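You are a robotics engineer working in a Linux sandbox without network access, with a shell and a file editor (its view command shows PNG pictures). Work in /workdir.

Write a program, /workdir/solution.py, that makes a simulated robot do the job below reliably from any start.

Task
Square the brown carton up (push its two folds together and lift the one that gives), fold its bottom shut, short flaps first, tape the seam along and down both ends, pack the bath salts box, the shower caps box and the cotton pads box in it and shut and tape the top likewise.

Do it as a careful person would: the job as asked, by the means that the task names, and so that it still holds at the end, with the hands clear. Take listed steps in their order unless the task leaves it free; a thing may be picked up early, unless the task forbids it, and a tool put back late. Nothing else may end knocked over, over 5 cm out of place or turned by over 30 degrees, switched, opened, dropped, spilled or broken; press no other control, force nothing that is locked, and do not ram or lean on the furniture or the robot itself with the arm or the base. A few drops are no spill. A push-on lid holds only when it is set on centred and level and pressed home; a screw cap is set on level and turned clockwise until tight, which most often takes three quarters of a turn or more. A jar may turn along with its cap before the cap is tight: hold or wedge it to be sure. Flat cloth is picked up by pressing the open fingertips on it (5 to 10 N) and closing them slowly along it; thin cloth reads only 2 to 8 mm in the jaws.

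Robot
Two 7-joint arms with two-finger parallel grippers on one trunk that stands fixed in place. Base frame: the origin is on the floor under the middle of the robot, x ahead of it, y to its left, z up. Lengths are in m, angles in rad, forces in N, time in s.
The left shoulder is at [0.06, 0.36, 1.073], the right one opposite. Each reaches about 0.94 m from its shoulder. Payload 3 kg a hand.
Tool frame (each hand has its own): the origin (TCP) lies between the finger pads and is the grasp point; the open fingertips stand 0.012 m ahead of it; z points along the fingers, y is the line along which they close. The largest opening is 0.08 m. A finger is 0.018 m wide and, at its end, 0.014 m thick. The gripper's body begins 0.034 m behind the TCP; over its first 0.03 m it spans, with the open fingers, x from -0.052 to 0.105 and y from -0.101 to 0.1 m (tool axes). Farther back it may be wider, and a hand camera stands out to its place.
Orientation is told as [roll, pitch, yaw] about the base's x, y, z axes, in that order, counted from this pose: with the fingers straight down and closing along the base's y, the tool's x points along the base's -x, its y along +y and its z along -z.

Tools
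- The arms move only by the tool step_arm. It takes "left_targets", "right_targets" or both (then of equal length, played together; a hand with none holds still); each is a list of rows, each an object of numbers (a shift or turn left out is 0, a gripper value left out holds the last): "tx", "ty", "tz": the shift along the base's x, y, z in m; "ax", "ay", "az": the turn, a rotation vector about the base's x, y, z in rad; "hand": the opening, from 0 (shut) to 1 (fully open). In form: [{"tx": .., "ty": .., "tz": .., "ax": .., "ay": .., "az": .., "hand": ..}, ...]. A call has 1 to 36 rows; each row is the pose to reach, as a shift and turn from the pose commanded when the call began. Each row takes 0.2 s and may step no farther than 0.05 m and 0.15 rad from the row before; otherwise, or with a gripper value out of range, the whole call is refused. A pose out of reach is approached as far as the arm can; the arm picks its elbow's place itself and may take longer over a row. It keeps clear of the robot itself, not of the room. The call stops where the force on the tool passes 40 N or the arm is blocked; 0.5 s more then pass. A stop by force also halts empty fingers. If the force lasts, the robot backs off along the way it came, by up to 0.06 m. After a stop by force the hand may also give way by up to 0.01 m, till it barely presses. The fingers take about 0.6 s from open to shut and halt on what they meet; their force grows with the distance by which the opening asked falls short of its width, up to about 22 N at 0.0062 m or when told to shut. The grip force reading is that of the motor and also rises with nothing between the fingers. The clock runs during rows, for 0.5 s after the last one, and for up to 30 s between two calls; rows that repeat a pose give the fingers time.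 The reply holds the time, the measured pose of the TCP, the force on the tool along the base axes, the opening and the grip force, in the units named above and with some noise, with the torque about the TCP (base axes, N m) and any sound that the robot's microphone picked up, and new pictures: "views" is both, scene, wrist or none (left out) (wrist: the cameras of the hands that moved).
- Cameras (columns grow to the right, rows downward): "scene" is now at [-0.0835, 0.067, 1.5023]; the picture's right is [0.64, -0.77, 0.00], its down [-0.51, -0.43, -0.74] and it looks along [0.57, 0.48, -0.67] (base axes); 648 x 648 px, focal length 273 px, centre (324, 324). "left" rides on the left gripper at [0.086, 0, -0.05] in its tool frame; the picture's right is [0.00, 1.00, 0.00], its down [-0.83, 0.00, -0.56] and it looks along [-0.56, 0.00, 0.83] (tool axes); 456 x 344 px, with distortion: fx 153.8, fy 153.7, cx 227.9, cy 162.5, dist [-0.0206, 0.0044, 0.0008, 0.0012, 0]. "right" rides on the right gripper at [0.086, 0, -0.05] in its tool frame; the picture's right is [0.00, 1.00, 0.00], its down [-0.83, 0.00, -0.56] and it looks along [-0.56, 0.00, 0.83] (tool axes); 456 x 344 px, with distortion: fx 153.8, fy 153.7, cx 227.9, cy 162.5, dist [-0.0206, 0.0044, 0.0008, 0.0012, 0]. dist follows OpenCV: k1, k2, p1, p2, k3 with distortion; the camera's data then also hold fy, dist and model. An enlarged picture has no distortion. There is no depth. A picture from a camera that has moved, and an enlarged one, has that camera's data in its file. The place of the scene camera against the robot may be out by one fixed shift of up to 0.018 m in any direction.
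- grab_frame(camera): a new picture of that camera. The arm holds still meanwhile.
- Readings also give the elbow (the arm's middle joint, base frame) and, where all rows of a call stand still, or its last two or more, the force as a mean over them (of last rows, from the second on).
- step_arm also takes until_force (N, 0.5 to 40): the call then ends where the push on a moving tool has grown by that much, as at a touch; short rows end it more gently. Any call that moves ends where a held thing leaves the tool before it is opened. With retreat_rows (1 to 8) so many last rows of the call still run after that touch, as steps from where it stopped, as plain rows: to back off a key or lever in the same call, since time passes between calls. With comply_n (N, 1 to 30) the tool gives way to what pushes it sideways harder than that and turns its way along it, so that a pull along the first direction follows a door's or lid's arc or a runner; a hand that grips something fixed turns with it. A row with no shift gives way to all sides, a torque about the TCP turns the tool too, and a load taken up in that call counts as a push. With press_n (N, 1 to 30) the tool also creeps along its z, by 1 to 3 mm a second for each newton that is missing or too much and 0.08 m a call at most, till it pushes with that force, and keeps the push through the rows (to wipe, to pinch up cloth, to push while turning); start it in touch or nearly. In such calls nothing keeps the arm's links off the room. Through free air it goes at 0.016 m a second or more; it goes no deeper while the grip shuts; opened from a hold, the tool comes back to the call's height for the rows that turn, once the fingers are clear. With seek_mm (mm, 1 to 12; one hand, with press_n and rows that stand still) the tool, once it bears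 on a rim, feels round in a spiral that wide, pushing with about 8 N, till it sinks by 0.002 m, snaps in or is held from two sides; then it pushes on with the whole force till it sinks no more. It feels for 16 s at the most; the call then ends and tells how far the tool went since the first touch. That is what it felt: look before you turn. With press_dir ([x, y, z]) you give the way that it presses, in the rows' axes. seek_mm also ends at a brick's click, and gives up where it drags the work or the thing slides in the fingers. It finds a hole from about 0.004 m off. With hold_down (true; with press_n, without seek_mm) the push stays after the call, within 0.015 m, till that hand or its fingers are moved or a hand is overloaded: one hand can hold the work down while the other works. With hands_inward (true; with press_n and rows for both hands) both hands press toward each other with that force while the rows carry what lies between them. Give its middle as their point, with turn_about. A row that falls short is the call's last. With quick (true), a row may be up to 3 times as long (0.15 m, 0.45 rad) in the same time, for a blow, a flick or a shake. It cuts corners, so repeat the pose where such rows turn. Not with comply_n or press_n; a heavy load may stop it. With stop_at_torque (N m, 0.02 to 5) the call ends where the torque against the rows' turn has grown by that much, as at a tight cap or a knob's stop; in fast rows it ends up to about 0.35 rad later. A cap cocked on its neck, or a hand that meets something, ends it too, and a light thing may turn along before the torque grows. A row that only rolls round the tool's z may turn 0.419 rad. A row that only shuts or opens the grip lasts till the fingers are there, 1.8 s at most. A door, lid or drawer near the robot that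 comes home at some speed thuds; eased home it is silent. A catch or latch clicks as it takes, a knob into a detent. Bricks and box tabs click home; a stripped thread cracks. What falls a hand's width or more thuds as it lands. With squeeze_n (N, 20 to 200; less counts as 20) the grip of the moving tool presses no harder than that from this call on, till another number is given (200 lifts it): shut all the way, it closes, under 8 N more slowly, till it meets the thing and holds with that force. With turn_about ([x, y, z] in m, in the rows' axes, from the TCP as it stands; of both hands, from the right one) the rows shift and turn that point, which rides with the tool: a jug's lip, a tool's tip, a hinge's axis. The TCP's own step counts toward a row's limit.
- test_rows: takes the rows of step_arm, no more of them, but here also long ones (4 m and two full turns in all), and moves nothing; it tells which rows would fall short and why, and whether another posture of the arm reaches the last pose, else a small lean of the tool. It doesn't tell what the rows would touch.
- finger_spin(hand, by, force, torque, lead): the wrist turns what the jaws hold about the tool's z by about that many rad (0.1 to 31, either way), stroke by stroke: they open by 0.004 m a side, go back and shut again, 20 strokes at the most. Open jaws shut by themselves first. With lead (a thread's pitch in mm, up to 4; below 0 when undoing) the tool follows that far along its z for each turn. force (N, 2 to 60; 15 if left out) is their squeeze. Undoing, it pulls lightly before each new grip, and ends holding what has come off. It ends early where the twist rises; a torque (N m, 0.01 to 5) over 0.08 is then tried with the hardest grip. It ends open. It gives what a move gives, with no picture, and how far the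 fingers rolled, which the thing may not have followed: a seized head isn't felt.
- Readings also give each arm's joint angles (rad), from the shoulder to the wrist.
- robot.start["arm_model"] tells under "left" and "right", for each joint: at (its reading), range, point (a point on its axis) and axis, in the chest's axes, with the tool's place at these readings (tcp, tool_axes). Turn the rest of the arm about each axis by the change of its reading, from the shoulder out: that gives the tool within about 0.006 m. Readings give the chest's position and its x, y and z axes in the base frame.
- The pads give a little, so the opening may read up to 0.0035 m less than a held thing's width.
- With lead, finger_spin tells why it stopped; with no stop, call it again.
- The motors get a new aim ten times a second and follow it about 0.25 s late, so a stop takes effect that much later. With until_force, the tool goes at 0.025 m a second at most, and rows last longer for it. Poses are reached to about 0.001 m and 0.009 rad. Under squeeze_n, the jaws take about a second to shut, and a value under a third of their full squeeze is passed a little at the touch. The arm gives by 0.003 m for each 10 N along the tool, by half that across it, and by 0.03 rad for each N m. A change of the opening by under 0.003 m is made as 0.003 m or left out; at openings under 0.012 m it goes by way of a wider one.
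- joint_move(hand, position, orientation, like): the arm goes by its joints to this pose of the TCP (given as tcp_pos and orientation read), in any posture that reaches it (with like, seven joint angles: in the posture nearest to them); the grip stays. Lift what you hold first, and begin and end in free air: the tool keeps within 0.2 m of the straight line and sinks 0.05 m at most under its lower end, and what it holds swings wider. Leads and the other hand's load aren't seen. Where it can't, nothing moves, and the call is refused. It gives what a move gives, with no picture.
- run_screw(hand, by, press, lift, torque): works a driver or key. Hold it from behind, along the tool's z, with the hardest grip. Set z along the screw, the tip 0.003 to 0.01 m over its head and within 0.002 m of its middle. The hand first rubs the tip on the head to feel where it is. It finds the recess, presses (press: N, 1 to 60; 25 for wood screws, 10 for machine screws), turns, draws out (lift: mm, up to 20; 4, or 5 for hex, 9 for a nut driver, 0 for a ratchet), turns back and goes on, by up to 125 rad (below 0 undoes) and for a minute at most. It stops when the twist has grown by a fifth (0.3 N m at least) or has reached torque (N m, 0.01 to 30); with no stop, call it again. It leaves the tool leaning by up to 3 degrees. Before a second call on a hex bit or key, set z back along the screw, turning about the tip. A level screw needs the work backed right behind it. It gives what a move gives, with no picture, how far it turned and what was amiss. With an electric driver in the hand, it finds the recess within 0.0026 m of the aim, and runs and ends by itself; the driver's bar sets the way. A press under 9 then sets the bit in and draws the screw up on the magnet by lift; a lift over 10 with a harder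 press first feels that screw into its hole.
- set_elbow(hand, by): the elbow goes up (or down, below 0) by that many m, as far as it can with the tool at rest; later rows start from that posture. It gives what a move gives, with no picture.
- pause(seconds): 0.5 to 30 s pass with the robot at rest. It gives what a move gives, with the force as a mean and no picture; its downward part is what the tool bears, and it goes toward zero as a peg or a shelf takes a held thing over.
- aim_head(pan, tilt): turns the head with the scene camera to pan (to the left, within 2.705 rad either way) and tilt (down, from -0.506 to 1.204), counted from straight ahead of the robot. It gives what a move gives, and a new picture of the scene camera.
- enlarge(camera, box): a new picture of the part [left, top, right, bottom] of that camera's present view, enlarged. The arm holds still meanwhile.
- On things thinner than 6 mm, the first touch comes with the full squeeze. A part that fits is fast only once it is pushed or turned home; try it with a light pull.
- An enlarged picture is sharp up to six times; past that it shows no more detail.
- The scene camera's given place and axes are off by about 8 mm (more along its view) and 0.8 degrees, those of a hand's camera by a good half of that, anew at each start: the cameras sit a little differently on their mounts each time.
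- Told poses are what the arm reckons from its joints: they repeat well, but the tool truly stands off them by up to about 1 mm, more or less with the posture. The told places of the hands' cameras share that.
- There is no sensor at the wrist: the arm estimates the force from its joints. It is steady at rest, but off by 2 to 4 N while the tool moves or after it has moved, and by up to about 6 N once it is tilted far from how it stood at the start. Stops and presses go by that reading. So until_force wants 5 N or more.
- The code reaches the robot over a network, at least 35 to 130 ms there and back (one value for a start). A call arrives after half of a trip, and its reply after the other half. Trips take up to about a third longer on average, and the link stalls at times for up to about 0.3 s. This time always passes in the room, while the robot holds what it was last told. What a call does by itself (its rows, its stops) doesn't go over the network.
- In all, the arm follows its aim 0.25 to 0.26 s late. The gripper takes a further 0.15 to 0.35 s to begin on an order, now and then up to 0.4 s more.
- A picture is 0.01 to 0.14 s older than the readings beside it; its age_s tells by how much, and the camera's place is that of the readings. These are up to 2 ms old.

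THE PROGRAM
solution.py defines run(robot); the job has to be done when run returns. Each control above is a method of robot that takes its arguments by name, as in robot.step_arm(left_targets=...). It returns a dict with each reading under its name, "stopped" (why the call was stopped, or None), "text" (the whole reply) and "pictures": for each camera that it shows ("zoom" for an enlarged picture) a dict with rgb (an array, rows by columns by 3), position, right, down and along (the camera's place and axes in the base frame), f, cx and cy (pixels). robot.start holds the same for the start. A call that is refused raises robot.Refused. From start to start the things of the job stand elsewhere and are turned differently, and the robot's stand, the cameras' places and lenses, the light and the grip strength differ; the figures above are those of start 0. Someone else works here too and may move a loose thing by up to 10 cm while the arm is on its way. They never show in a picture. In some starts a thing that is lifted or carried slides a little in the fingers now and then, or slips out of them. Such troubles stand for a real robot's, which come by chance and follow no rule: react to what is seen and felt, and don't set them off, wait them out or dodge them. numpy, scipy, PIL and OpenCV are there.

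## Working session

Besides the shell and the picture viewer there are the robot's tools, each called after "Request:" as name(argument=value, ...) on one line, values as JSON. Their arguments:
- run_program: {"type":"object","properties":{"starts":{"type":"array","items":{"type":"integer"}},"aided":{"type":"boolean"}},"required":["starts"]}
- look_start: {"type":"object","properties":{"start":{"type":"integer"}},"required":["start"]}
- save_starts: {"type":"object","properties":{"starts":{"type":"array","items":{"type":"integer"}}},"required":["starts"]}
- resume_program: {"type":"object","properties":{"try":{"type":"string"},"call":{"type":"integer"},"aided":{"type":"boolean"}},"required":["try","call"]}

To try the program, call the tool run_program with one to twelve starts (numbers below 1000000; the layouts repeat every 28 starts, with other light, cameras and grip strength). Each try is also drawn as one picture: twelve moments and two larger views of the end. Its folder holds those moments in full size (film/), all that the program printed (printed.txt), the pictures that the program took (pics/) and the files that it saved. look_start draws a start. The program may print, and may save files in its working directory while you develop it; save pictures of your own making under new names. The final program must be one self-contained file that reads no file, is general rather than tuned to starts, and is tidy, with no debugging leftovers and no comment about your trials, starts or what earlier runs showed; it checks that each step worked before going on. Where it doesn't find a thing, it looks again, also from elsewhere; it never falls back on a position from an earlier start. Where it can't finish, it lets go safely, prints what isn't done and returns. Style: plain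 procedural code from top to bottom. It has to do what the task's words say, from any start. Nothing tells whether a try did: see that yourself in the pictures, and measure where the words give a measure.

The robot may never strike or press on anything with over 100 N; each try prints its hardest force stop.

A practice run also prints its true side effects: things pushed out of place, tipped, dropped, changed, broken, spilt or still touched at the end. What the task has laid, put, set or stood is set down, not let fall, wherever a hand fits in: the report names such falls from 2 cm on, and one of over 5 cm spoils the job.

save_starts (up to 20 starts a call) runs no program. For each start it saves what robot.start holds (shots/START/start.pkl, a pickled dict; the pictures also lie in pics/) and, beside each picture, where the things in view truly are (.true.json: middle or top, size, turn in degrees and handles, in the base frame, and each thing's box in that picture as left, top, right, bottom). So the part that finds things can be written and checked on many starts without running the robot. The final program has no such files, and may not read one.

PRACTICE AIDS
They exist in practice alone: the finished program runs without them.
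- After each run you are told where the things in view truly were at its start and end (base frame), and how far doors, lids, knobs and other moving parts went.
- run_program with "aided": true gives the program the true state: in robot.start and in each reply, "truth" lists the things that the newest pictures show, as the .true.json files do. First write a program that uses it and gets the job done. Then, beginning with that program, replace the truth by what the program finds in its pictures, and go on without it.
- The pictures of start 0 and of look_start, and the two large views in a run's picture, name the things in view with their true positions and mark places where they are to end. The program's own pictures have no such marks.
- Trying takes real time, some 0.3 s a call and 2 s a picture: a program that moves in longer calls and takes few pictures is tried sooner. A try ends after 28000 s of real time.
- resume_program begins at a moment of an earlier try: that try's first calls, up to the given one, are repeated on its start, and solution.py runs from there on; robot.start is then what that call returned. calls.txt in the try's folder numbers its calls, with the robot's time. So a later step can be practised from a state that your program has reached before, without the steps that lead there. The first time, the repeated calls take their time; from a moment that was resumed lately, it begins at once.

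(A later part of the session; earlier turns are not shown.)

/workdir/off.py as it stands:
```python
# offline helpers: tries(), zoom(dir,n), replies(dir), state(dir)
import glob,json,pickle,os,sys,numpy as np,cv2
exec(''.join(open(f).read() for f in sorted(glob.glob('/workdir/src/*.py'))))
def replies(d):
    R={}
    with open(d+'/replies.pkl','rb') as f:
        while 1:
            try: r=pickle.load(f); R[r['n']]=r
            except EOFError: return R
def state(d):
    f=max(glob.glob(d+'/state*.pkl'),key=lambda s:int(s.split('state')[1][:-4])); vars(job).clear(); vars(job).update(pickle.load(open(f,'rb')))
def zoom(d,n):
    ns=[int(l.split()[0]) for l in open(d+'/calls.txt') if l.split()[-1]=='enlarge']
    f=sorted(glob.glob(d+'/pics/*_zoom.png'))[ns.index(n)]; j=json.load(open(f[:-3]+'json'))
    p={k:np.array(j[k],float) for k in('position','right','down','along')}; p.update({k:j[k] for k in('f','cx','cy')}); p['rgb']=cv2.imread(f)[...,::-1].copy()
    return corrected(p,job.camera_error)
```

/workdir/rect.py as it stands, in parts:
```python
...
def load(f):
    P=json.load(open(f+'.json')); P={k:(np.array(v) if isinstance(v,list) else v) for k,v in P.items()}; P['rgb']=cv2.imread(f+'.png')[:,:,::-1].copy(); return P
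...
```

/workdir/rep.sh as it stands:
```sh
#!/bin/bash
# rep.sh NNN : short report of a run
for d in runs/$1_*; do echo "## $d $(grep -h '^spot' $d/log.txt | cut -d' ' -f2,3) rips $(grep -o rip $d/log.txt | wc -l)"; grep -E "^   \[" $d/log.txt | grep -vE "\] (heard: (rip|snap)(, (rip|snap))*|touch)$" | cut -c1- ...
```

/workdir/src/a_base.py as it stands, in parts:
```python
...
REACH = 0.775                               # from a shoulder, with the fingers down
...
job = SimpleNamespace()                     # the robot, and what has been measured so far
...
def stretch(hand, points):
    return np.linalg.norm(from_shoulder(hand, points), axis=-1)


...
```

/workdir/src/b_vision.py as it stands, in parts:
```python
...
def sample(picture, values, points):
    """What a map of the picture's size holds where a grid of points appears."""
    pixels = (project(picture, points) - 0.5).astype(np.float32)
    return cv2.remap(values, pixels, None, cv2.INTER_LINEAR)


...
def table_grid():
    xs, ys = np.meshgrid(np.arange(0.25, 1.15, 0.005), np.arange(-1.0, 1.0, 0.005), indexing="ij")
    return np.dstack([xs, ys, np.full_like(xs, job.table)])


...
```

Request:
run_program(starts=[52,56,57,58,59,60,61,62,63,64,65,66], aided=true)

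```text
start 52: the program ran to its end; ended at 766 s after 380 calls; force stops 0; side effects: none; picture: runs/075_start52/film.png
truly, at the start (base frame, m): brown carton middle [0.614, -0.174, 0.75], turned -54.0 degrees; bath salts box middle [0.587, 0.235, 0.773], turned 30.0 degrees; brown carton inside top [0.58, -0.199, 0.822], turned -54.0 degrees; shower caps box middle [0.744, 0.204, 0.764], turned -137.0 degrees; cotton pads box middle [0.637, 0.118, 0.775], turned -79.0 degrees; brown carton back bottom flap middle [0.628, -0.337, 0.759], turned to 0.0 degrees (shut 90.0, open 0.0); brown carton front bottom flap middle [0.546, -0.223, 0.75], turned to 0.0 degrees (shut 90.0, open 0.0); brown carton left bottom flap middle [0.529, -0.192, 0.757], turned to 0.0 degrees (shut 90.0, open 0.0); brown carton back wall middle [0.696, -0.288, 0.759], turned to 178.0 degrees (shut 90.0, open 0.0); brown carton left wall middle [0.594, -0.146, 0.757], turned to 2.0 degrees (shut 90.0, open 0.0); brown carton back top flap middle [0.764, -0.239, 0.759], turned to 0.0 degrees (shut 90.0, open 0.0); red tape gun middle [0.709, -0.539, 0.777], turned 7.0 degrees; brown carton front top flap middle [0.682, -0.125, 0.75], turned to 0.0 degrees (shut 90.0, open 0.0); brown carton left top flap middle [0.659, -0.099, 0.757], turned to 0.0 degrees (shut 90.0, open 0.0)
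truly, at the end (base frame, m): brown carton middle [0.634, -0.069, 0.798], turned -180.0 degrees; bath salts box middle [0.684, 0.001, 0.781], turned 0.0 degrees; shower caps box middle [0.684, 0.008, 0.822], turned 179.0 degrees; cotton pads box middle [0.59, 0.0, 0.783], turned -177.0 degrees; red tape gun middle [0.71, -0.534, 0.777], turned 7.0 degrees; brown carton back top flap middle [0.629, 0.039, 0.846], turned to 90.3 degrees (shut 90.0, open 0.0); brown carton back wall middle [0.629, 0.074, 0.798], turned to 92.4 degrees (shut 90.0, open 0.0); brown carton front top flap middle [0.634, -0.033, 0.846], turned to 90.3 degrees (shut 90.0, open 0.0)
truly, parts that move: brown carton back bottom flap turns from 90 (shut) to 0 (open) degrees: 0 at the start, 0 to 90.4 on the way, 90 at the end; brown carton front bottom flap turns from 90 (shut) to 0 (open) degrees: 0 at the start, -0.3 to 90.6 on the way, 90 at the end; brown carton left bottom flap turns from 90 (shut) to 0 (open) degrees: 0 at the start, 0 to 160.5 on the way, 89.7 at the end; brown carton back wall turns from 90 (shut) to 0 (open) degrees: 178 at the start, 47.1 to 178 on the way, 92.4 at the end; brown carton left wall turns from 90 (shut) to 0 (open) degrees: 2 at the start, 2 to 132.9 on the way, 87.6 at the end; brown carton back top flap turns from 90 (shut) to 0 (open) degrees: 0 at the start, -88.6 to 90.3 on the way, 90.3 at the end; brown carton front top flap turns from 90 (shut) to 0 (open) degrees: 0 at the start, -88.6 to 90.3 on the way, 90.3 at the end; brown carton left top flap turns from 90 (shut) to 0 (open) degrees: 0 at the start, 0 to 93.2 on the way, 90 at the end

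start 56: the program ran to its end; ended at 39 s after 34 calls; force stops 0; side effects: none; picture: runs/075_start56/film.png
truly, at the start (base frame, m): bath salts box middle [0.478, 0.563, 0.756], turned 1.0 degrees; brown carton inside top [0.598, 0.371, 0.805], turned -51.0 degrees; shower caps box middle [0.319, 0.675, 0.747], turned -53.0 degrees; cotton pads box middle [0.555, 0.757, 0.758], turned 44.0 degrees; brown carton left bottom flap middle [0.546, 0.374, 0.74], turned to 0.0 degrees (shut 90.0, open 0.0); brown carton back bottom flap middle [0.654, 0.236, 0.742], turned to 0.0 degrees (shut 90.0, open 0.0); brown carton front bottom flap middle [0.566, 0.344, 0.733], turned to 0.0 degrees (shut 90.0, open 0.0); brown carton left wall middle [0.608, 0.425, 0.74], turned to 2.0 degrees (shut 90.0, open 0.0); brown carton back wall middle [0.719, 0.289, 0.742], turned to 178.0 degrees (shut 90.0, open 0.0); brown carton left top flap middle [0.67, 0.475, 0.74], turned to 0.0 degrees (shut 90.0, open 0.0); brown carton front top flap middle [0.695, 0.451, 0.733], turned to 0.0 degrees (shut 90.0, open 0.0)
truly, at the end (base frame, m): bath salts box middle [0.478, 0.563, 0.756], turned 1.0 degrees; brown carton inside top [0.598, 0.371, 0.805], turned -51.0 degrees; shower caps box middle [0.319, 0.675, 0.747], turned -53.0 degrees; cotton pads box middle [0.555, 0.757, 0.758], turned 44.0 degrees
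truly, parts that move: brown carton left bottom flap turns from 90 (shut) to 0 (open) degrees: 0 at the start, 0 to 0 on the way, 0 at the end; brown carton back bottom flap turns from 90 (shut) to 0 (open) degrees: 0 at the start, 0 to 0 on the way, 0 at the end; brown carton front bottom flap turns from 90 (shut) to 0 (open) degrees: 0 at the start, 0 to 0 on the way, 0 at the end; brown carton left wall turns from 90 (shut) to 0 (open) degrees: 2 at the start, 2 to 2 on the way, 2 at the end; brown carton back wall turns from 90 (shut) to 0 (open) degrees: 178 at the start, 178 to 178 on the way, 178 at the end; brown carton left top flap turns from 90 (shut) to 0 (open) degrees: 0 at the start, 0 to 0 on the way, 0 at the end; brown carton front top flap turns from 90 (shut) to 0 (open) degrees: 0 at the start, 0 to 0 on the way, 0 at the end; brown carton back top flap turns from 90 (shut) to 0 (open) degrees: 0 at the start, 0 to 0 on the way, 0 at the end

start 57: the program ran to its end; ended at 767 s after 364 calls; force stops 0; side effects: none; picture: runs/075_start57/film.png
truly, at the start (base frame, m): brown carton middle [0.673, -0.214, 0.75], turned -94.0 degrees; bath salts box middle [0.505, -0.058, 0.773], turned -35.0 degrees; brown carton inside top [0.631, -0.212, 0.822], turned -94.0 degrees; shower caps box middle [0.567, 0.11, 0.764], turned 177.0 degrees; cotton pads box middle [0.749, -0.025, 0.775], turned -42.0 degrees; brown carton back bottom flap middle [0.58, -0.349, 0.759], turned to 0.0 degrees (shut 90.0, open 0.0); brown carton back wall middle [0.664, -0.354, 0.759], turned to 178.0 degrees (shut 90.0, open 0.0); brown carton front bottom flap middle [0.589, -0.209, 0.75], turned to 0.0 degrees (shut 90.0, open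 0.0); brown carton back top flap middle [0.748, -0.359, 0.759], turned to 0.0 degrees (shut 90.0, open 0.0); brown carton left bottom flap middle [0.595, -0.174, 0.757], turned to 0.0 degrees (shut 90.0, open 0.0); brown carton left wall middle [0.675, -0.179, 0.757], turned to 2.0 degrees (shut 90.0, open 0.0); brown carton front top flap middle [0.756, -0.219, 0.75], turned to 0.0 degrees (shut 90.0, open 0.0); red tape gun middle [0.549, -0.617, 0.777], turned -11.0 degrees; brown carton left top flap middle [0.755, -0.184, 0.757], turned to 0.0 degrees (shut 90.0, open 0.0); leaflet middle [0.904, -0.211, 0.881], turned -95.0 degrees
truly, at the end (base frame, m): brown carton middle [0.635, -0.068, 0.798], turned -180.0 degrees; shower caps box middle [0.684, 0.006, 0.822], turned 180.0 degrees; cotton pads box middle [0.586, 0.0, 0.783], turned -180.0 degrees; red tape gun middle [0.548, -0.612, 0.777], turned -10.0 degrees; brown carton back top flap middle [0.629, 0.039, 0.846], turned to 90.3 degrees (shut 90.0, open 0.0); brown carton back wall middle [0.629, 0.075, 0.798], turned to 92.8 degrees (shut 90.0, open 0.0)
truly, parts that move: brown carton back bottom flap turns from 90 (shut) to 0 (open) degrees: 0 at the start, 0 to 90.5 on the way, 90 at the end; brown carton back wall turns from 90 (shut) to 0 (open) degrees: 178 at the start, 47.4 to 178 on the way, 92.8 at the end; brown carton front bottom flap turns from 90 (shut) to 0 (open) degrees: 0 at the start, -0.2 to 90.5 on the way, 90 at the end; brown carton back top flap turns from 90 (shut) to 0 (open) degrees: 0 at the start, -89.1 to 90.3 on the way, 90.3 at the end; brown carton left bottom flap turns from 90 (shut) to 0 (open) degrees: 0 at the start, 0 to 155.9 on the way, 89.7 at the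 end; brown carton left wall turns from 90 (shut) to 0 (open) degrees: 2 at the start, 2 to 132.6 on the way, 87.2 at the end; brown carton front top flap turns from 90 (shut) to 0 (open) degrees: 0 at the start, -69 to 90.3 on the way, 90.3 at the end; brown carton left top flap turns from 90 (shut) to 0 (open) degrees: 0 at the start, 0 to 93.3 on the way, 90 at the end

start 58: the program ran to its end; ended at 496 s after 245 calls; force stops 0; side effects: none; picture: runs/075_start58/film.png
truly, at the start (base frame, m): brown carton middle [0.578, -0.24, 0.745], turned -95.0 degrees; bath salts box middle [0.841, -0.175, 0.768], turned -87.0 degrees; brown carton inside top [0.536, -0.236, 0.817], turned -95.0 degrees; shower caps box middle [0.742, -0.001, 0.759], turned 63.0 degrees; cotton pads box middle [0.752, -0.13, 0.77], turned 44.0 degrees; brown carton back bottom flap middle [0.482, -0.372, 0.754], turned to 0.0 degrees (shut 90.0, open 0.0); brown carton back wall middle [0.565, -0.379, 0.754], turned to 178.0 degrees (shut 90.0, open 0.0); brown carton back top flap middle [0.649, -0.387, 0.754], turned to 0.0 degrees (shut 90.0, open 0.0); brown carton front bottom flap middle [0.494, -0.233, 0.745], turned to 0.0 degrees (shut 90.0, open 0.0); brown carton left bottom flap middle [0.501, -0.198, 0.752], turned to 0.0 degrees (shut 90.0, open 0.0); brown carton left wall middle [0.581, -0.205, 0.752], turned to 2.0 degrees (shut 90.0, open 0.0); brown carton front top flap middle [0.661, -0.247, 0.745], turned to 0.0 degrees (shut 90.0, open 0.0); brown carton left top flap middle [0.66, -0.212, 0.752], turned to 0.0 degrees (shut 90.0, open 0.0)
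truly, at the end (base frame, m): brown carton middle [0.621, -0.017, 0.793], turned 3.0 degrees; bath salts box middle [0.805, 0.119, 0.768], turned -8.0 degrees; brown carton inside top [0.625, -0.089, 0.751], turned 3.0 degrees; shower caps box middle [0.615, 0.29, 0.759], turned 172.0 degrees; cotton pads box middle [0.725, 0.28, 0.77], turned -7.0 degrees; brown carton front top flap middle [0.62, 0.008, 0.866], turned to -46.6 degrees (shut 90.0, open 0.0); brown carton right top flap middle [0.733, -0.084, 0.873], turned to -0.0 degrees (shut 90.0, open 0.0); brown carton right wall middle [0.733, -0.084, 0.793], turned to 88.6 degrees (shut 90.0, open 0.0); brown carton right bottom flap middle [0.698, -0.087, 0.752], turned to 94.0 degrees (shut 90.0, open 0.0); brown carton front bottom flap middle [0.623, -0.053, 0.745], turned to 90.4 degrees (shut 90.0, open 0.0); brown carton left top flap middle [0.52, -0.094, 0.873], turned to 0.0 degrees (shut 90.0, open 0.0); brown carton back top flap middle [0.632, -0.187, 0.866], turned to -46.9 degrees (shut 90.0, open 0.0); brown carton back wall middle [0.631, -0.161, 0.793], turned to 91.4 degrees (shut 90.0, open 0.0); brown carton left wall middle [0.52, -0.094, 0.793], turned to 88.6 degrees (shut 90.0, open 0.0); brown carton left bottom flap middle [0.555, -0.092, 0.75], turned to 90.7 degrees (shut 90.0, open 0.0)
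truly, parts that move: brown carton back bottom flap turns from 90 (shut) to 0 (open) degrees: 0 at the start, 0 to 90.3 on the way, 90.2 at the end; brown carton back wall turns from 90 (shut) to 0 (open) degrees: 178 at the start, 47 to 178 on the way, 91.4 at the end; brown carton back top flap turns from 90 (shut) to 0 (open) degrees: 0 at the start, -88.6 to 1.8 on the way, -46.9 at the end; brown carton front bottom flap turns from 90 (shut) to 0 (open) degrees: 0 at the start, 0 to 90.5 on the way, 90.4 at the end; brown carton left bottom flap turns from 90 (shut) to 0 (open) degrees: 0 at the start, 0 to 151.5 on the way, 90.7 at the end; brown carton left wall turns from 90 (shut) to 0 (open) degrees: 2 at the start, 2 to 133 on the way, 88.6 at the end; brown carton front top flap turns from 90 (shut) to 0 (open) degrees: 0 at the start, -88.1 to 1.7 on the way, -46.6 at the end; brown carton left top flap turns from 90 (shut) to 0 (open) degrees: 0 at the start, 0 to 0 on the way, 0 at the end

start 59: the program ran to its end; ended at 707 s after 345 calls; force stops 0; side effects: none; picture: runs/075_start59/film.png
truly, at the start (base frame, m): brown carton middle [0.627, -0.075, 0.737], turned -92.0 degrees; bath salts box middle [0.613, 0.128, 0.76], turned 106.0 degrees; brown carton inside top [0.585, -0.074, 0.809], turned -92.0 degrees; shower caps box middle [0.505, 0.155, 0.751], turned -8.0 degrees; cotton pads box middle [0.668, 0.26, 0.762], turned 45.0 degrees; brown carton back wall middle [0.621, -0.215, 0.746], turned to 178.0 degrees (shut 90.0, open 0.0); brown carton back bottom flap middle [0.537, -0.212, 0.746], turned to 0.0 degrees (shut 90.0, open 0.0); brown carton back top flap middle [0.705, -0.218, 0.746], turned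 to 0.0 degrees (shut 90.0, open 0.0); brown carton front bottom flap middle [0.543, -0.072, 0.737], turned to 0.0 degrees (shut 90.0, open 0.0); brown carton left wall middle [0.628, -0.04, 0.743], turned to 2.0 degrees (shut 90.0, open 0.0); brown carton left bottom flap middle [0.548, -0.037, 0.743], turned to 0.0 degrees (shut 90.0, open 0.0); brown carton front top flap middle [0.711, -0.078, 0.737], turned to 0.0 degrees (shut 90.0, open 0.0); brown carton left top flap middle [0.708, -0.043, 0.743], turned to 0.0 degrees (shut 90.0, open 0.0); red tape gun middle [0.656, -0.463, 0.764], turned 8.0 degrees; leaflet middle [0.992, -0.16, 0.868], turned -92.0 degrees
truly, at the end (base frame, m): brown carton middle [0.633, -0.069, 0.785], turned 179.0 degrees; shower caps box middle [0.683, -0.002, 0.809], turned -1.0 degrees; cotton pads box middle [0.588, 0.0, 0.77], turned 179.0 degrees; red tape gun middle [0.655, -0.46, 0.764], turned 8.0 degrees; brown carton back top flap middle [0.632, 0.039, 0.833], turned to 90.3 degrees (shut 90.0, open 0.0); brown carton front top flap middle [0.633, -0.034, 0.833], turned to 90.3 degrees (shut 90.0, open 0.0); brown carton back wall middle [0.632, 0.074, 0.785], turned to 91.0 degrees (shut 90.0, open 0.0)
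truly, parts that move: brown carton back wall turns from 90 (shut) to 0 (open) degrees: 178 at the start, 46.7 to 178 on the way, 91 at the end; brown carton back bottom flap turns from 90 (shut) to 0 (open) degrees: 0 at the start, 0 to 90.6 on the way, 90.1 at the end; brown carton back top flap turns from 90 (shut) to 0 (open) degrees: 0 at the start, -89.3 to 90.3 on the way, 90.3 at the end; brown carton front bottom flap turns from 90 (shut) to 0 (open) degrees: 0 at the start, 0 to 90.7 on the way, 90.1 at the end; brown carton left wall turns from 90 (shut) to 0 (open) degrees: 2 at the start, 2 to 133.3 on the way, 89 at the end; brown carton left bottom flap turns from 90 (shut) to 0 (open) degrees: 0 at the start, 0 to 158.3 on the way, 89.7 at the end; brown carton front top flap turns from 90 (shut) to 0 (open) degrees: 0 at the start, -67.7 to 90.3 on the way, 90.3 at the end; brown carton left top flap turns from 90 (shut) to 0 (open) degrees: 0 at the start, 0 to 93.4 on the way, 90 at the end

start 60: the program ran to its end; ended at 783 s after 365 calls; force stops 0; side effects: none; picture: runs/075_start60/film.png
truly, at the start (base frame, m): brown carton middle [0.675, -0.336, 0.734], turned -115.0 degrees; bath salts box middle [0.608, -0.108, 0.758], turned -98.0 degrees; brown carton inside top [0.637, -0.318, 0.806], turned -115.0 degrees; shower caps box middle [0.728, -0.003, 0.749], turned 4.0 degrees; cotton pads box middle [0.849, -0.218, 0.76], turned 169.0 degrees; brown carton back bottom flap middle [0.539, -0.427, 0.743], turned to 0.0 degrees (shut 90.0, open 0.0); brown carton back wall middle [0.615, -0.463, 0.743], turned to 178.0 degrees (shut 90.0, open 0.0); brown carton front bottom flap middle [0.599, -0.3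, 0.734], turned to 0.0 degrees (shut 90.0, open 0.0); brown carton left bottom flap middle [0.617, -0.27, 0.741], turned to 0.0 degrees (shut 90.0, open 0.0); brown carton back top flap middle [0.691, -0.498, 0.743], turned to 0.0 degrees (shut 90.0, open 0.0); brown carton left wall middle [0.69, -0.304, 0.741], turned to 2.0 degrees (shut 90.0, open 0.0); brown carton front top flap middle [0.75, -0.372, 0.734], turned to 0.0 degrees (shut 90.0, open 0.0); brown carton left top flap middle [0.762, -0.338, 0.741], turned to 0.0 degrees (shut 90.0, open 0.0)
truly, at the end (base frame, m): brown carton middle [0.615, -0.044, 0.782], turned 5.0 degrees; shower caps box middle [0.671, -0.112, 0.806], turned 4.0 degrees; cotton pads box middle [0.575, -0.123, 0.767], turned 4.0 degrees; brown carton front top flap middle [0.618, -0.079, 0.83], turned to 90.3 degrees (shut 90.0, open 0.0)
truly, parts that move: brown carton back bottom flap turns from 90 (shut) to 0 (open) degrees: 0 at the start, 0 to 90.5 on the way, 90 at the end; brown carton back wall turns from 90 (shut) to 0 (open) degrees: 178 at the start, 46.8 to 178 on the way, 89.9 at the end; brown carton front bottom flap turns from 90 (shut) to 0 (open) degrees: 0 at the start, 0 to 90.5 on the way, 90 at the end; brown carton left bottom flap turns from 90 (shut) to 0 (open) degrees: 0 at the start, 0 to 151.7 on the way, 89.7 at the end; brown carton back top flap turns from 90 (shut) to 0 (open) degrees: 0 at the start, -88.3 to 90.2 on the way, 90.2 at the end; brown carton left wall turns from 90 (shut) to 0 (open) degrees: 2 at the start, 2 to 133.2 on the way, 90.1 at the end; brown carton front top flap turns from 90 (shut) to 0 (open) degrees: 0 at the start, -61.8 to 90.3 on the way, 90.3 at the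 end; brown carton left top flap turns from 90 (shut) to 0 (open) degrees: 0 at the start, 0 to 116.3 on the way, 90 at the end

start 61: the program ran to its end; ended at 759 s after 371 calls; force stops 1, the hardest at 40 N; side effects: none; picture: runs/075_start61/film.png
truly, at the start (base frame, m): brown carton middle [0.583, -0.252, 0.739], turned -103.0 degrees; bath salts box middle [0.8, -0.072, 0.763], turned -89.0 degrees; brown carton inside top [0.542, -0.243, 0.811], turned -103.0 degrees; shower caps box middle [0.667, -0.117, 0.754], turned 165.0 degrees; cotton pads box middle [0.704, 0.034, 0.765], turned 29.0 degrees; brown carton back bottom flap middle [0.47, -0.369, 0.748], turned to 0.0 degrees (shut 90.0, open 0.0); brown carton back wall middle [0.551, -0.389, 0.748], turned to 178.0 degrees (shut 90.0, open 0.0); brown carton front bottom flap middle [0.502, -0.233, 0.739], turned to 0.0 degrees (shut 90.0, open 0.0); brown carton back top flap middle [0.633, -0.408, 0.748], turned to 0.0 degrees (shut 90.0, open 0.0); brown carton left bottom flap middle [0.513, -0.2, 0.746], turned to 0.0 degrees (shut 90.0, open 0.0); brown carton left wall middle [0.591, -0.218, 0.746], turned to 2.0 degrees (shut 90.0, open 0.0); brown carton front top flap middle [0.665, -0.271, 0.739], turned to 0.0 degrees (shut 90.0, open 0.0); brown carton left top flap middle [0.669, -0.236, 0.746], turned to 0.0 degrees (shut 90.0, open 0.0)
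truly, at the end (base frame, m): brown carton middle [0.609, -0.067, 0.788], turned 5.0 degrees; shower caps box middle [0.668, -0.132, 0.811], turned -175.0 degrees; cotton pads box middle [0.573, -0.146, 0.772], turned -174.0 degrees; brown carton front top flap middle [0.613, -0.103, 0.836], turned to 90.3 degrees (shut 90.0, open 0.0)
truly, parts that move: brown carton back bottom flap turns from 90 (shut) to 0 (open) degrees: 0 at the start, 0 to 90.5 on the way, 90 at the end; brown carton back wall turns from 90 (shut) to 0 (open) degrees: 178 at the start, 46.5 to 178 on the way, 92 at the end; brown carton front bottom flap turns from 90 (shut) to 0 (open) degrees: 0 at the start, -0.4 to 90.5 on the way, 90 at the end; brown carton back top flap turns from 90 (shut) to 0 (open) degrees: 0 at the start, -88.2 to 90.3 on the way, 90.3 at the end; brown carton left bottom flap turns from 90 (shut) to 0 (open) degrees: 0 at the start, 0 to 153.2 on the way, 89.7 at the end; brown carton left wall turns from 90 (shut) to 0 (open) degrees: 2 at the start, 2 to 133.5 on the way, 88 at the end; brown carton front top flap turns from 90 (shut) to 0 (open) degrees: 0 at the start, -87.7 to 90.3 on the way, 90.3 at the end; brown carton left top flap turns from 90 (shut) to 0 (open) degrees: 0 at the start, 0 to 116.3 on the way, 90 at the end

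start 62: the program ran to its end; ended at 691 s after 343 calls; force stops 0; side effects: none; picture: runs/075_start62/film.png
truly, at the start (base frame, m): brown carton middle [0.694, 0.019, 0.737], turned -92.0 degrees; bath salts box middle [0.562, 0.199, 0.76], turned 38.0 degrees; brown carton inside top [0.651, 0.02, 0.808], turned -92.0 degrees; shower caps box middle [0.512, 0.308, 0.751], turned -162.0 degrees; cotton pads box middle [0.621, 0.327, 0.762], turned -157.0 degrees; brown carton left bottom flap middle [0.615, 0.056, 0.743], turned to 0.0 degrees (shut 90.0, open 0.0); brown carton left wall middle [0.695, 0.054, 0.743], turned to 2.0 degrees (shut 90.0, open 0.0); brown carton back bottom flap middle [0.605, -0.119, 0.745], turned to 0.0 degrees (shut 90.0, open 0.0); brown carton front bottom flap middle [0.61, 0.021, 0.737], turned to 0.0 degrees (shut 90.0, open 0.0); brown carton left top flap middle [0.775, 0.051, 0.743], turned to 0.0 degrees (shut 90.0, open 0.0); brown carton back wall middle [0.689, -0.121, 0.745], turned to 178.0 degrees (shut 90.0, open 0.0); brown carton front top flap middle [0.777, 0.016, 0.737], turned to 0.0 degrees (shut 90.0, open 0.0); leaflet middle [0.913, 0.097, 0.867], turned -82.0 degrees
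truly, at the end (base frame, m): brown carton middle [0.628, 0.017, 0.785], turned -180.0 degrees; bath salts box middle [0.678, 0.087, 0.767], turned 0.0 degrees; shower caps box middle [0.676, 0.095, 0.808], turned -180.0 degrees; cotton pads box middle [0.578, 0.085, 0.769], turned 0.0 degrees; red tape gun middle [0.698, -0.331, 0.764], turned 11.0 degrees; brown carton back top flap middle [0.621, 0.125, 0.833], turned to 90.3 degrees (shut 90.0, open 0.0); brown carton front top flap middle [0.628, 0.053, 0.833], turned to 90.3 degrees (shut 90.0, open 0.0)
truly, parts that move: brown carton left bottom flap turns from 90 (shut) to 0 (open) degrees: 0 at the start, 0 to 155.7 on the way, 89.7 at the end; brown carton left wall turns from 90 (shut) to 0 (open) degrees: 2 at the start, 2 to 133.6 on the way, 87.2 at the end; brown carton back bottom flap turns from 90 (shut) to 0 (open) degrees: 0 at the start, 0 to 90.5 on the way, 90 at the end; brown carton front bottom flap turns from 90 (shut) to 0 (open) degrees: 0 at the start, -0.3 to 90.5 on the way, 90 at the end; brown carton left top flap turns from 90 (shut) to 0 (open) degrees: 0 at the start, 0 to 93.1 on the way, 90 at the end; brown carton back wall turns from 90 (shut) to 0 (open) degrees: 178 at the start, 46.4 to 178 on the way, 92.8 at the end; brown carton front top flap turns from 90 (shut) to 0 (open) degrees: 0 at the start, -66.1 to 90.3 on the way, 90.3 at the end; brown carton back top flap turns from 90 (shut) to 0 (open) degrees: 0 at the start, -88.8 to 90.3 on the way, 90.3 at the end

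start 63: the program ran to its end; ended at 801 s after 388 calls; force stops 0; side effects: none; picture: runs/075_start63/film.png
truly, at the start (base frame, m): bath salts box middle [0.763, 0.105, 0.763], turned -169.0 degrees; brown carton inside top [0.618, -0.178, 0.811], turned -128.0 degrees; shower caps box middle [0.54, 0.036, 0.754], turned -78.0 degrees; cotton pads box middle [0.686, -0.024, 0.765], turned -30.0 degrees; brown carton back wall middle [0.564, -0.314, 0.748], turned to 178.0 degrees (shut 90.0, open 0.0); brown carton back bottom flap middle [0.499, -0.261, 0.748], turned to 0.0 degrees (shut 90.0, open 0.0); brown carton back top flap middle [0.63, -0.366, 0.748], turned to 0.0 degrees (shut 90.0, open 0.0); brown carton front bottom flap middle [0.586, -0.152, 0.74], turned to 0.0 degrees (shut 90.0, open 0.0); brown carton front top flap middle [0.717, -0.256, 0.74], turned to 0.0 degrees (shut 90.0, open 0.0); brown carton left wall middle [0.673, -0.177, 0.746], turned to 2.0 degrees (shut 90.0, open 0.0); brown carton left bottom flap middle [0.611, -0.127, 0.746], turned to 0.0 degrees (shut 90.0, open 0.0); brown carton left top flap middle [0.736, -0.226, 0.746], turned to 0.0 degrees (shut 90.0, open 0.0); red tape gun middle [0.727, -0.582, 0.767], turned 7.0 degrees
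truly, at the end (base frame, m): brown carton middle [0.633, -0.071, 0.788], turned -180.0 degrees; shower caps box middle [0.682, -0.006, 0.811], turned 1.0 degrees; cotton pads box middle [0.587, -0.003, 0.772], turned -177.0 degrees; brown carton back top flap middle [0.628, 0.037, 0.836], turned to 90.3 degrees (shut 90.0, open 0.0); brown carton front top flap middle [0.633, -0.035, 0.836], turned to 90.3 degrees (shut 90.0, open 0.0); brown carton back wall middle [0.627, 0.072, 0.788], turned to 92.2 degrees (shut 90.0, open 0.0)
truly, parts that move: brown carton back wall turns from 90 (shut) to 0 (open) degrees: 178 at the start, 46.9 to 178 on the way, 92.2 at the end; brown carton back bottom flap turns from 90 (shut) to 0 (open) degrees: 0 at the start, 0 to 90.5 on the way, 90 at the end; brown carton back top flap turns from 90 (shut) to 0 (open) degrees: 0 at the start, -88 to 90.3 on the way, 90.3 at the end; brown carton front bottom flap turns from 90 (shut) to 0 (open) degrees: 0 at the start, 0 to 90.5 on the way, 90 at the end; brown carton front top flap turns from 90 (shut) to 0 (open) degrees: 0 at the start, -68.7 to 90.3 on the way, 90.3 at the end; brown carton left wall turns from 90 (shut) to 0 (open) degrees: 2 at the start, 2 to 133.1 on the way, 87.8 at the end; brown carton left bottom flap turns from 90 (shut) to 0 (open) degrees: 0 at the start, 0 to 153.7 on the way, 89.7 at the end; brown carton left top flap turns from 90 (shut) to 0 (open) degrees: 0 at the start, 0 to 93.3 on the way, 90 at the end

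start 64: the program ran to its end; ended at 746 s after 357 calls; force stops 0; side effects: none; picture: runs/075_start64/film.png
truly, at the start (base frame, m): bath salts box middle [0.598, 0.003, 0.76], turned -121.0 degrees; brown carton inside top [0.62, -0.155, 0.809], turned -124.0 degrees; shower caps box middle [0.844, 0.061, 0.751], turned -168.0 degrees; cotton pads box middle [0.717, 0.088, 0.762], turned 147.0 degrees; brown carton back wall middle [0.576, -0.295, 0.746], turned to 178.0 degrees (shut 90.0, open 0.0); brown carton back bottom flap middle [0.507, -0.247, 0.746], turned to 0.0 degrees (shut 90.0, open 0.0); brown carton back top flap middle [0.645, -0.342, 0.746], turned to 0.0 degrees (shut 90.0, open 0.0); brown carton left wall middle [0.675, -0.15, 0.743], turned to 2.0 degrees (shut 90.0, open 0.0); brown carton front bottom flap middle [0.585, -0.132, 0.737], turned to 0.0 degrees (shut 90.0, open 0.0); brown carton front top flap middle [0.724, -0.226, 0.737], turned to 0.0 degrees (shut 90.0, open 0.0); brown carton left bottom flap middle [0.608, -0.105, 0.743], turned to 0.0 degrees (shut 90.0, open 0.0); brown carton left top flap middle [0.741, -0.195, 0.743], turned to 0.0 degrees (shut 90.0, open 0.0); leaflet middle [0.902, -0.254, 0.868], turned -96.0 degrees
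truly, at the end (base frame, m): brown carton middle [0.636, -0.073, 0.785], turned -180.0 degrees; bath salts box middle [0.684, -0.002, 0.767], turned -180.0 degrees; shower caps box middle [0.683, -0.008, 0.808], turned 180.0 degrees; cotton pads box middle [0.585, -0.005, 0.769], turned 0.0 degrees; red tape gun middle [0.661, -0.595, 0.764], turned 4.0 degrees; brown carton back top flap middle [0.628, 0.035, 0.833], turned to 90.3 degrees (shut 90.0, open 0.0); brown carton front top flap middle [0.635, -0.037, 0.833], turned to 90.3 degrees (shut 90.0, open 0.0)
truly, parts that move: brown carton back wall turns from 90 (shut) to 0 (open) degrees: 178 at the start, 46.9 to 178 on the way, 92.8 at the end; brown carton back bottom flap turns from 90 (shut) to 0 (open) degrees: 0 at the start, 0 to 90.4 on the way, 90 at the end; brown carton back top flap turns from 90 (shut) to 0 (open) degrees: 0 at the start, -88.2 to 90.3 on the way, 90.3 at the end; brown carton left wall turns from 90 (shut) to 0 (open) degrees: 2 at the start, 2 to 133.1 on the way, 87.2 at the end; brown carton front bottom flap turns from 90 (shut) to 0 (open) degrees: 0 at the start, -0.4 to 90.5 on the way, 90 at the end; brown carton front top flap turns from 90 (shut) to 0 (open) degrees: 0 at the start, -66.2 to 90.3 on the way, 90.3 at the end; brown carton left bottom flap turns from 90 (shut) to 0 (open) degrees: 0 at the start, 0 to 157.1 on the way, 89.7 at the end; brown carton left top flap turns from 90 (shut) to 0 (open) degrees: 0 at the start, 0 to 93.2 on the way, 90 at the end

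start 65: the program ran to its end; ended at 718 s after 341 calls; force stops 0; side effects: none; picture: runs/075_start65/film.png
truly, at the start (base frame, m): bath salts box middle [0.504, 0.248, 0.771], turned -14.0 degrees; brown carton inside top [0.679, 0.119, 0.819], turned -85.0 degrees; shower caps box middle [0.565, 0.379, 0.762], turned 73.0 degrees; cotton pads box middle [0.725, 0.338, 0.773], turned -99.0 degrees; brown carton back bottom flap middle [0.649, -0.024, 0.756], turned to 0.0 degrees (shut 90.0, open 0.0); brown carton front bottom flap middle [0.637, 0.115, 0.748], turned to 0.0 degrees (shut 90.0, open 0.0); brown carton back wall middle [0.733, -0.017, 0.756], turned to 178.0 degrees (shut 90.0, open 0.0); brown carton left bottom flap middle [0.638, 0.151, 0.754], turned to 0.0 degrees (shut 90.0, open 0.0); brown carton left wall middle [0.718, 0.157, 0.754], turned to 2.0 degrees (shut 90.0, open 0.0); red tape gun middle [0.739, -0.3, 0.775], turned 34.0 degrees; brown carton back top flap middle [0.816, -0.01, 0.756], turned to 0.0 degrees (shut 90.0, open 0.0)
truly, at the end (base frame, m): brown carton middle [0.622, 0.05, 0.796], turned 179.0 degrees; shower caps box middle [0.672, 0.123, 0.819], turned 180.0 degrees; cotton pads box middle [0.574, 0.122, 0.78], turned 179.0 degrees; red tape gun middle [0.739, -0.295, 0.775], turned 34.0 degrees; brown carton front top flap middle [0.623, 0.086, 0.844], turned to 90.3 degrees (shut 90.0, open 0.0); brown carton back top flap middle [0.617, 0.158, 0.844], turned to 90.3 degrees (shut 90.0, open 0.0); brown carton right top flap middle [0.549, 0.125, 0.84], turned to 90.0 degrees (shut 90.0, open 0.0)
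truly, parts that move: brown carton back bottom flap turns from 90 (shut) to 0 (open) degrees: 0 at the start, 0 to 90.4 on the way, 90 at the end; brown carton front bottom flap turns from 90 (shut) to 0 (open) degrees: 0 at the start, -0.1 to 90.5 on the way, 90 at the end; brown carton back wall turns from 90 (shut) to 0 (open) degrees: 178 at the start, 47.3 to 178 on the way, 92.8 at the end; brown carton left bottom flap turns from 90 (shut) to 0 (open) degrees: 0 at the start, 0 to 159.4 on the way, 89.7 at the end; brown carton left wall turns from 90 (shut) to 0 (open) degrees: 2 at the start, 2 to 132.7 on the way, 87.2 at the end; brown carton back top flap turns from 90 (shut) to 0 (open) degrees: 0 at the start, -88.7 to 90.3 on the way, 90.3 at the end; brown carton left top flap turns from 90 (shut) to 0 (open) degrees: 0 at the start, 0 to 93.3 on the way, 90 at the end; brown carton front top flap turns from 90 (shut) to 0 (open) degrees: 0 at the start, -65.6 to 90.3 on the way, 90.3 at the end

start 66: the program ran to its end; ended at 727 s after 343 calls; force stops 0; side effects: none; picture: runs/075_start66/film.png
truly, at the start (base frame, m): brown carton middle [0.609, -0.102, 0.735], turned -110.0 degrees; bath salts box middle [0.546, 0.114, 0.758], turned -6.0 degrees; brown carton inside top [0.569, -0.088, 0.807], turned -110.0 degrees; shower caps box middle [0.7, 0.113, 0.749], turned 104.0 degrees; cotton pads box middle [0.467, -0.004, 0.76], turned -143.0 degrees; brown carton back wall middle [0.561, -0.233, 0.744], turned to 178.0 degrees (shut 90.0, open 0.0); brown carton back bottom flap middle [0.482, -0.205, 0.744], turned to 0.0 degrees (shut 90.0, open 0.0); brown carton back top flap middle [0.64, -0.262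, 0.744], turned to 0.0 degrees (shut 90.0, open 0.0); red tape gun middle [0.66, -0.457, 0.762], turned 25.0 degrees; brown carton front bottom flap middle [0.53, -0.073, 0.735], turned to 0.0 degrees (shut 90.0, open 0.0); brown carton front top flap middle [0.687, -0.13, 0.735], turned to 0.0 degrees (shut 90.0, open 0.0); brown carton left wall middle [0.62, -0.069, 0.742], turned to 2.0 degrees (shut 90.0, open 0.0); brown carton left bottom flap middle [0.545, -0.042, 0.742], turned to 0.0 degrees (shut 90.0, open 0.0); brown carton left top flap middle [0.696, -0.096, 0.742], turned to 0.0 degrees (shut 90.0, open 0.0)
truly, at the end (base frame, m): brown carton middle [0.633, -0.073, 0.783], turned -180.0 degrees; shower caps box middle [0.68, -0.006, 0.807], turned 179.0 degrees; cotton pads box middle [0.583, -0.005, 0.768], turned 0.0 degrees; red tape gun middle [0.66, -0.455, 0.762], turned 26.0 degrees; brown carton front top flap middle [0.633, -0.038, 0.831], turned to 90.3 degrees (shut 90.0, open 0.0); brown carton back top flap middle [0.626, 0.035, 0.831], turned to 90.3 degrees (shut 90.0, open 0.0)
truly, parts that move: brown carton back wall turns from 90 (shut) to 0 (open) degrees: 178 at the start, 46.4 to 178 on the way, 92.7 at the end; brown carton back bottom flap turns from 90 (shut) to 0 (open) degrees: 0 at the start, 0 to 90.4 on the way, 90 at the end; brown carton back top flap turns from 90 (shut) to 0 (open) degrees: 0 at the start, -88.9 to 90.3 on the way, 90.3 at the end; brown carton front bottom flap turns from 90 (shut) to 0 (open) degrees: 0 at the start, -0.1 to 90.4 on the way, 90 at the end; brown carton front top flap turns from 90 (shut) to 0 (open) degrees: 0 at the start, -68.1 to 90.3 on the way, 90.3 at the end;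 brown carton left wall turns from 90 (shut) to 0 (open) degrees: 2 at the start, 2 to 133.6 on the way, 87.3 at the end; brown carton left bottom flap turns from 90 (shut) to 0 (open) degrees: 0 at the start, 0 to 154.7 on the way, 89.7 at the end; brown carton left top flap turns from 90 (shut) to 0 (open) degrees: 0 at the start, 0 to 93.4 on the way, 90 at the end
```

```bash
cd /workdir && ./rep.sh 075 | cut -c1-230
```

```text
## runs/075_start52 (630,0,748) 0 rips 26
   [238] stopped in row 5 (left hand): the held thing left the tool
== END @380 t764 w92 b:89,89,90,90 t:90,90,90,90
## runs/075_start56  rips 0
FAIL @33 Trouble('there is no room on the table where both hands reach') [('choose_spot', 674)] w178 b:0,0,0,0 t:0,-,0,0 
## runs/075_start57 (630,0,748) 0 rips 24
== END @364 t765 w93 b:89,89,90,90 t:90,90,90,90
## runs/075_start58 (624,-88,743) -8 rips 13
   [244] left hand out of reach, approached as far as the arm can: row 16 (row 16: the arm is stretched; short by 0.007 m and 0.035 rad)
FAIL @244 Trouble('a pose is out of reach') [('pack', 1387), ('put_in', 1365), ('get_ready_for', 1349), ('drag_clear', 693), ('move_one', 228), ('move', 213)] w91 b:90,94,90,90 t:0,0,-46,-46 
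## runs/075_start59 (630,0,735) 0 rips 25
== END @345 t705 w91 b:89,89,90,90 t:90,90,90,90
## runs/075_start60 (618,-120,732) -11 rips 25
== END @365 t781 w90 b:89,89,90,90 t:90,90,90,90
## runs/075_start61 (614,-142,737) -13 rips 25
   [59] stopped in row 11 (left hand): the held thing left the tool
   [82] stopped in row 8 (right hand): the force on the tool passed its limit at 40 N
== END @371 t758 w92 b:89,89,90,90 t:90,90,90,90
## runs/075_start62 (624,88,734) 8 rips 22
== END @343 t690 w93 b:89,89,90,90 t:90,90,90,90
## runs/075_start63 (630,0,738) 0 rips 25
   [180] stopped in row 9 (right hand): the held thing left the tool
   [269] heard: thud / stopped in row 18 (left hand): the held thing left the tool
== END @388 t800 w92 b:89,89,90,90 t:90,90,90,90
## runs/075_start64 (630,0,735) 0 rips 26
== END @357 t745 w93 b:89,89,90,90 t:90,90,90,90
## runs/075_start65 (618,120,746) 11 rips 25
== END @341 t717 w93 b:89,89,90,90 t:90,90,90,90
## runs/075_start66 (630,0,732) 0 rips 25
== END @343 t725 w93 b:89,89,90,90 t:90,90,90,90
```

```bash
cd /workdir && grep -E "bath|== 1[01]" runs/075_start58/log.txt | tail -8 | cut -c1-100; tail -4 runs/075_start58/log.txt | head -2 | cut -c1-100; cat runs/075_start56/log.txt | tail -3 | cut -c1-100; cat > /tmp/t.py <<'E'
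from off import *
ims=[]
for d in ('runs/070_start0','runs/075_start56','runs/075_start58'):
    vars(job).update(pickle.load(open(d+'/state2.pkl','rb'))); p=dict(job.overview); p['rgb']=cv2.imread(sorted(glob.glob(d+'/pics/*_scene.png'))[3])
    g=table_grid(); im=sample(p,p['rgb'],g); im=cv2.resize(im,None,fx=2,fy=2)
    for m,c in ((job.inside>.04,(0,255,255)),(stretch('left',g)<REACH,(255,0,0)),(stretch('right',g)<REACH,(0,0,255)),(job.top>0,(255,255,255))):
        cv2.drawContours(im,[2*k for k in cv2.findContours(np.uint8(m),1,1)[0]],-1,c,1)
    ims.append(im[::-1,::-1][:,:600])
cv2.imwrite('/tmp/m.png',np.hstack(ims))
E
python3 - < /tmp/t.py
```

```text
97 bath s (690,-70) 87 q0.57 err(2,0) 0.1 z0.5
107 bath s (795,196) -6 q0.59 err(0,1) 2.2 z0.5
== 10 turn the carton over @213 t426
== 11 pack the three boxes @224 t458
226 bath s (795,196) -7 q0.58 err(0,1) 1.4 z0.5
234 bath s (795,196) -6 q0.59 err(0,1) 2.1 z0.5
236 bath s (795,196) -6 q0.58 err(0,1) 2.2 z0.5
243 bath s (805,121) -5 q0.62 err(0,2) 2.8 z0.5
242 CARTON (627,-89) 3 q0.97 [ -1.   2.  24. -45. -45.] err(1,0) -0.3 w91 b:90,94,90,90 t:0,0,-46,-4
243 bath s (805,121) -5 q0.62 err(0,2) 2.8 z0.5
== 2 choose a work spot @31 t36
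33 tape g (942,190) 48 q0.98 err(-2,1) -0.0 z0.5
FAIL @33 Trouble('there is no room on the table where both hands reach') [('choose_spot', 674)] w178
```

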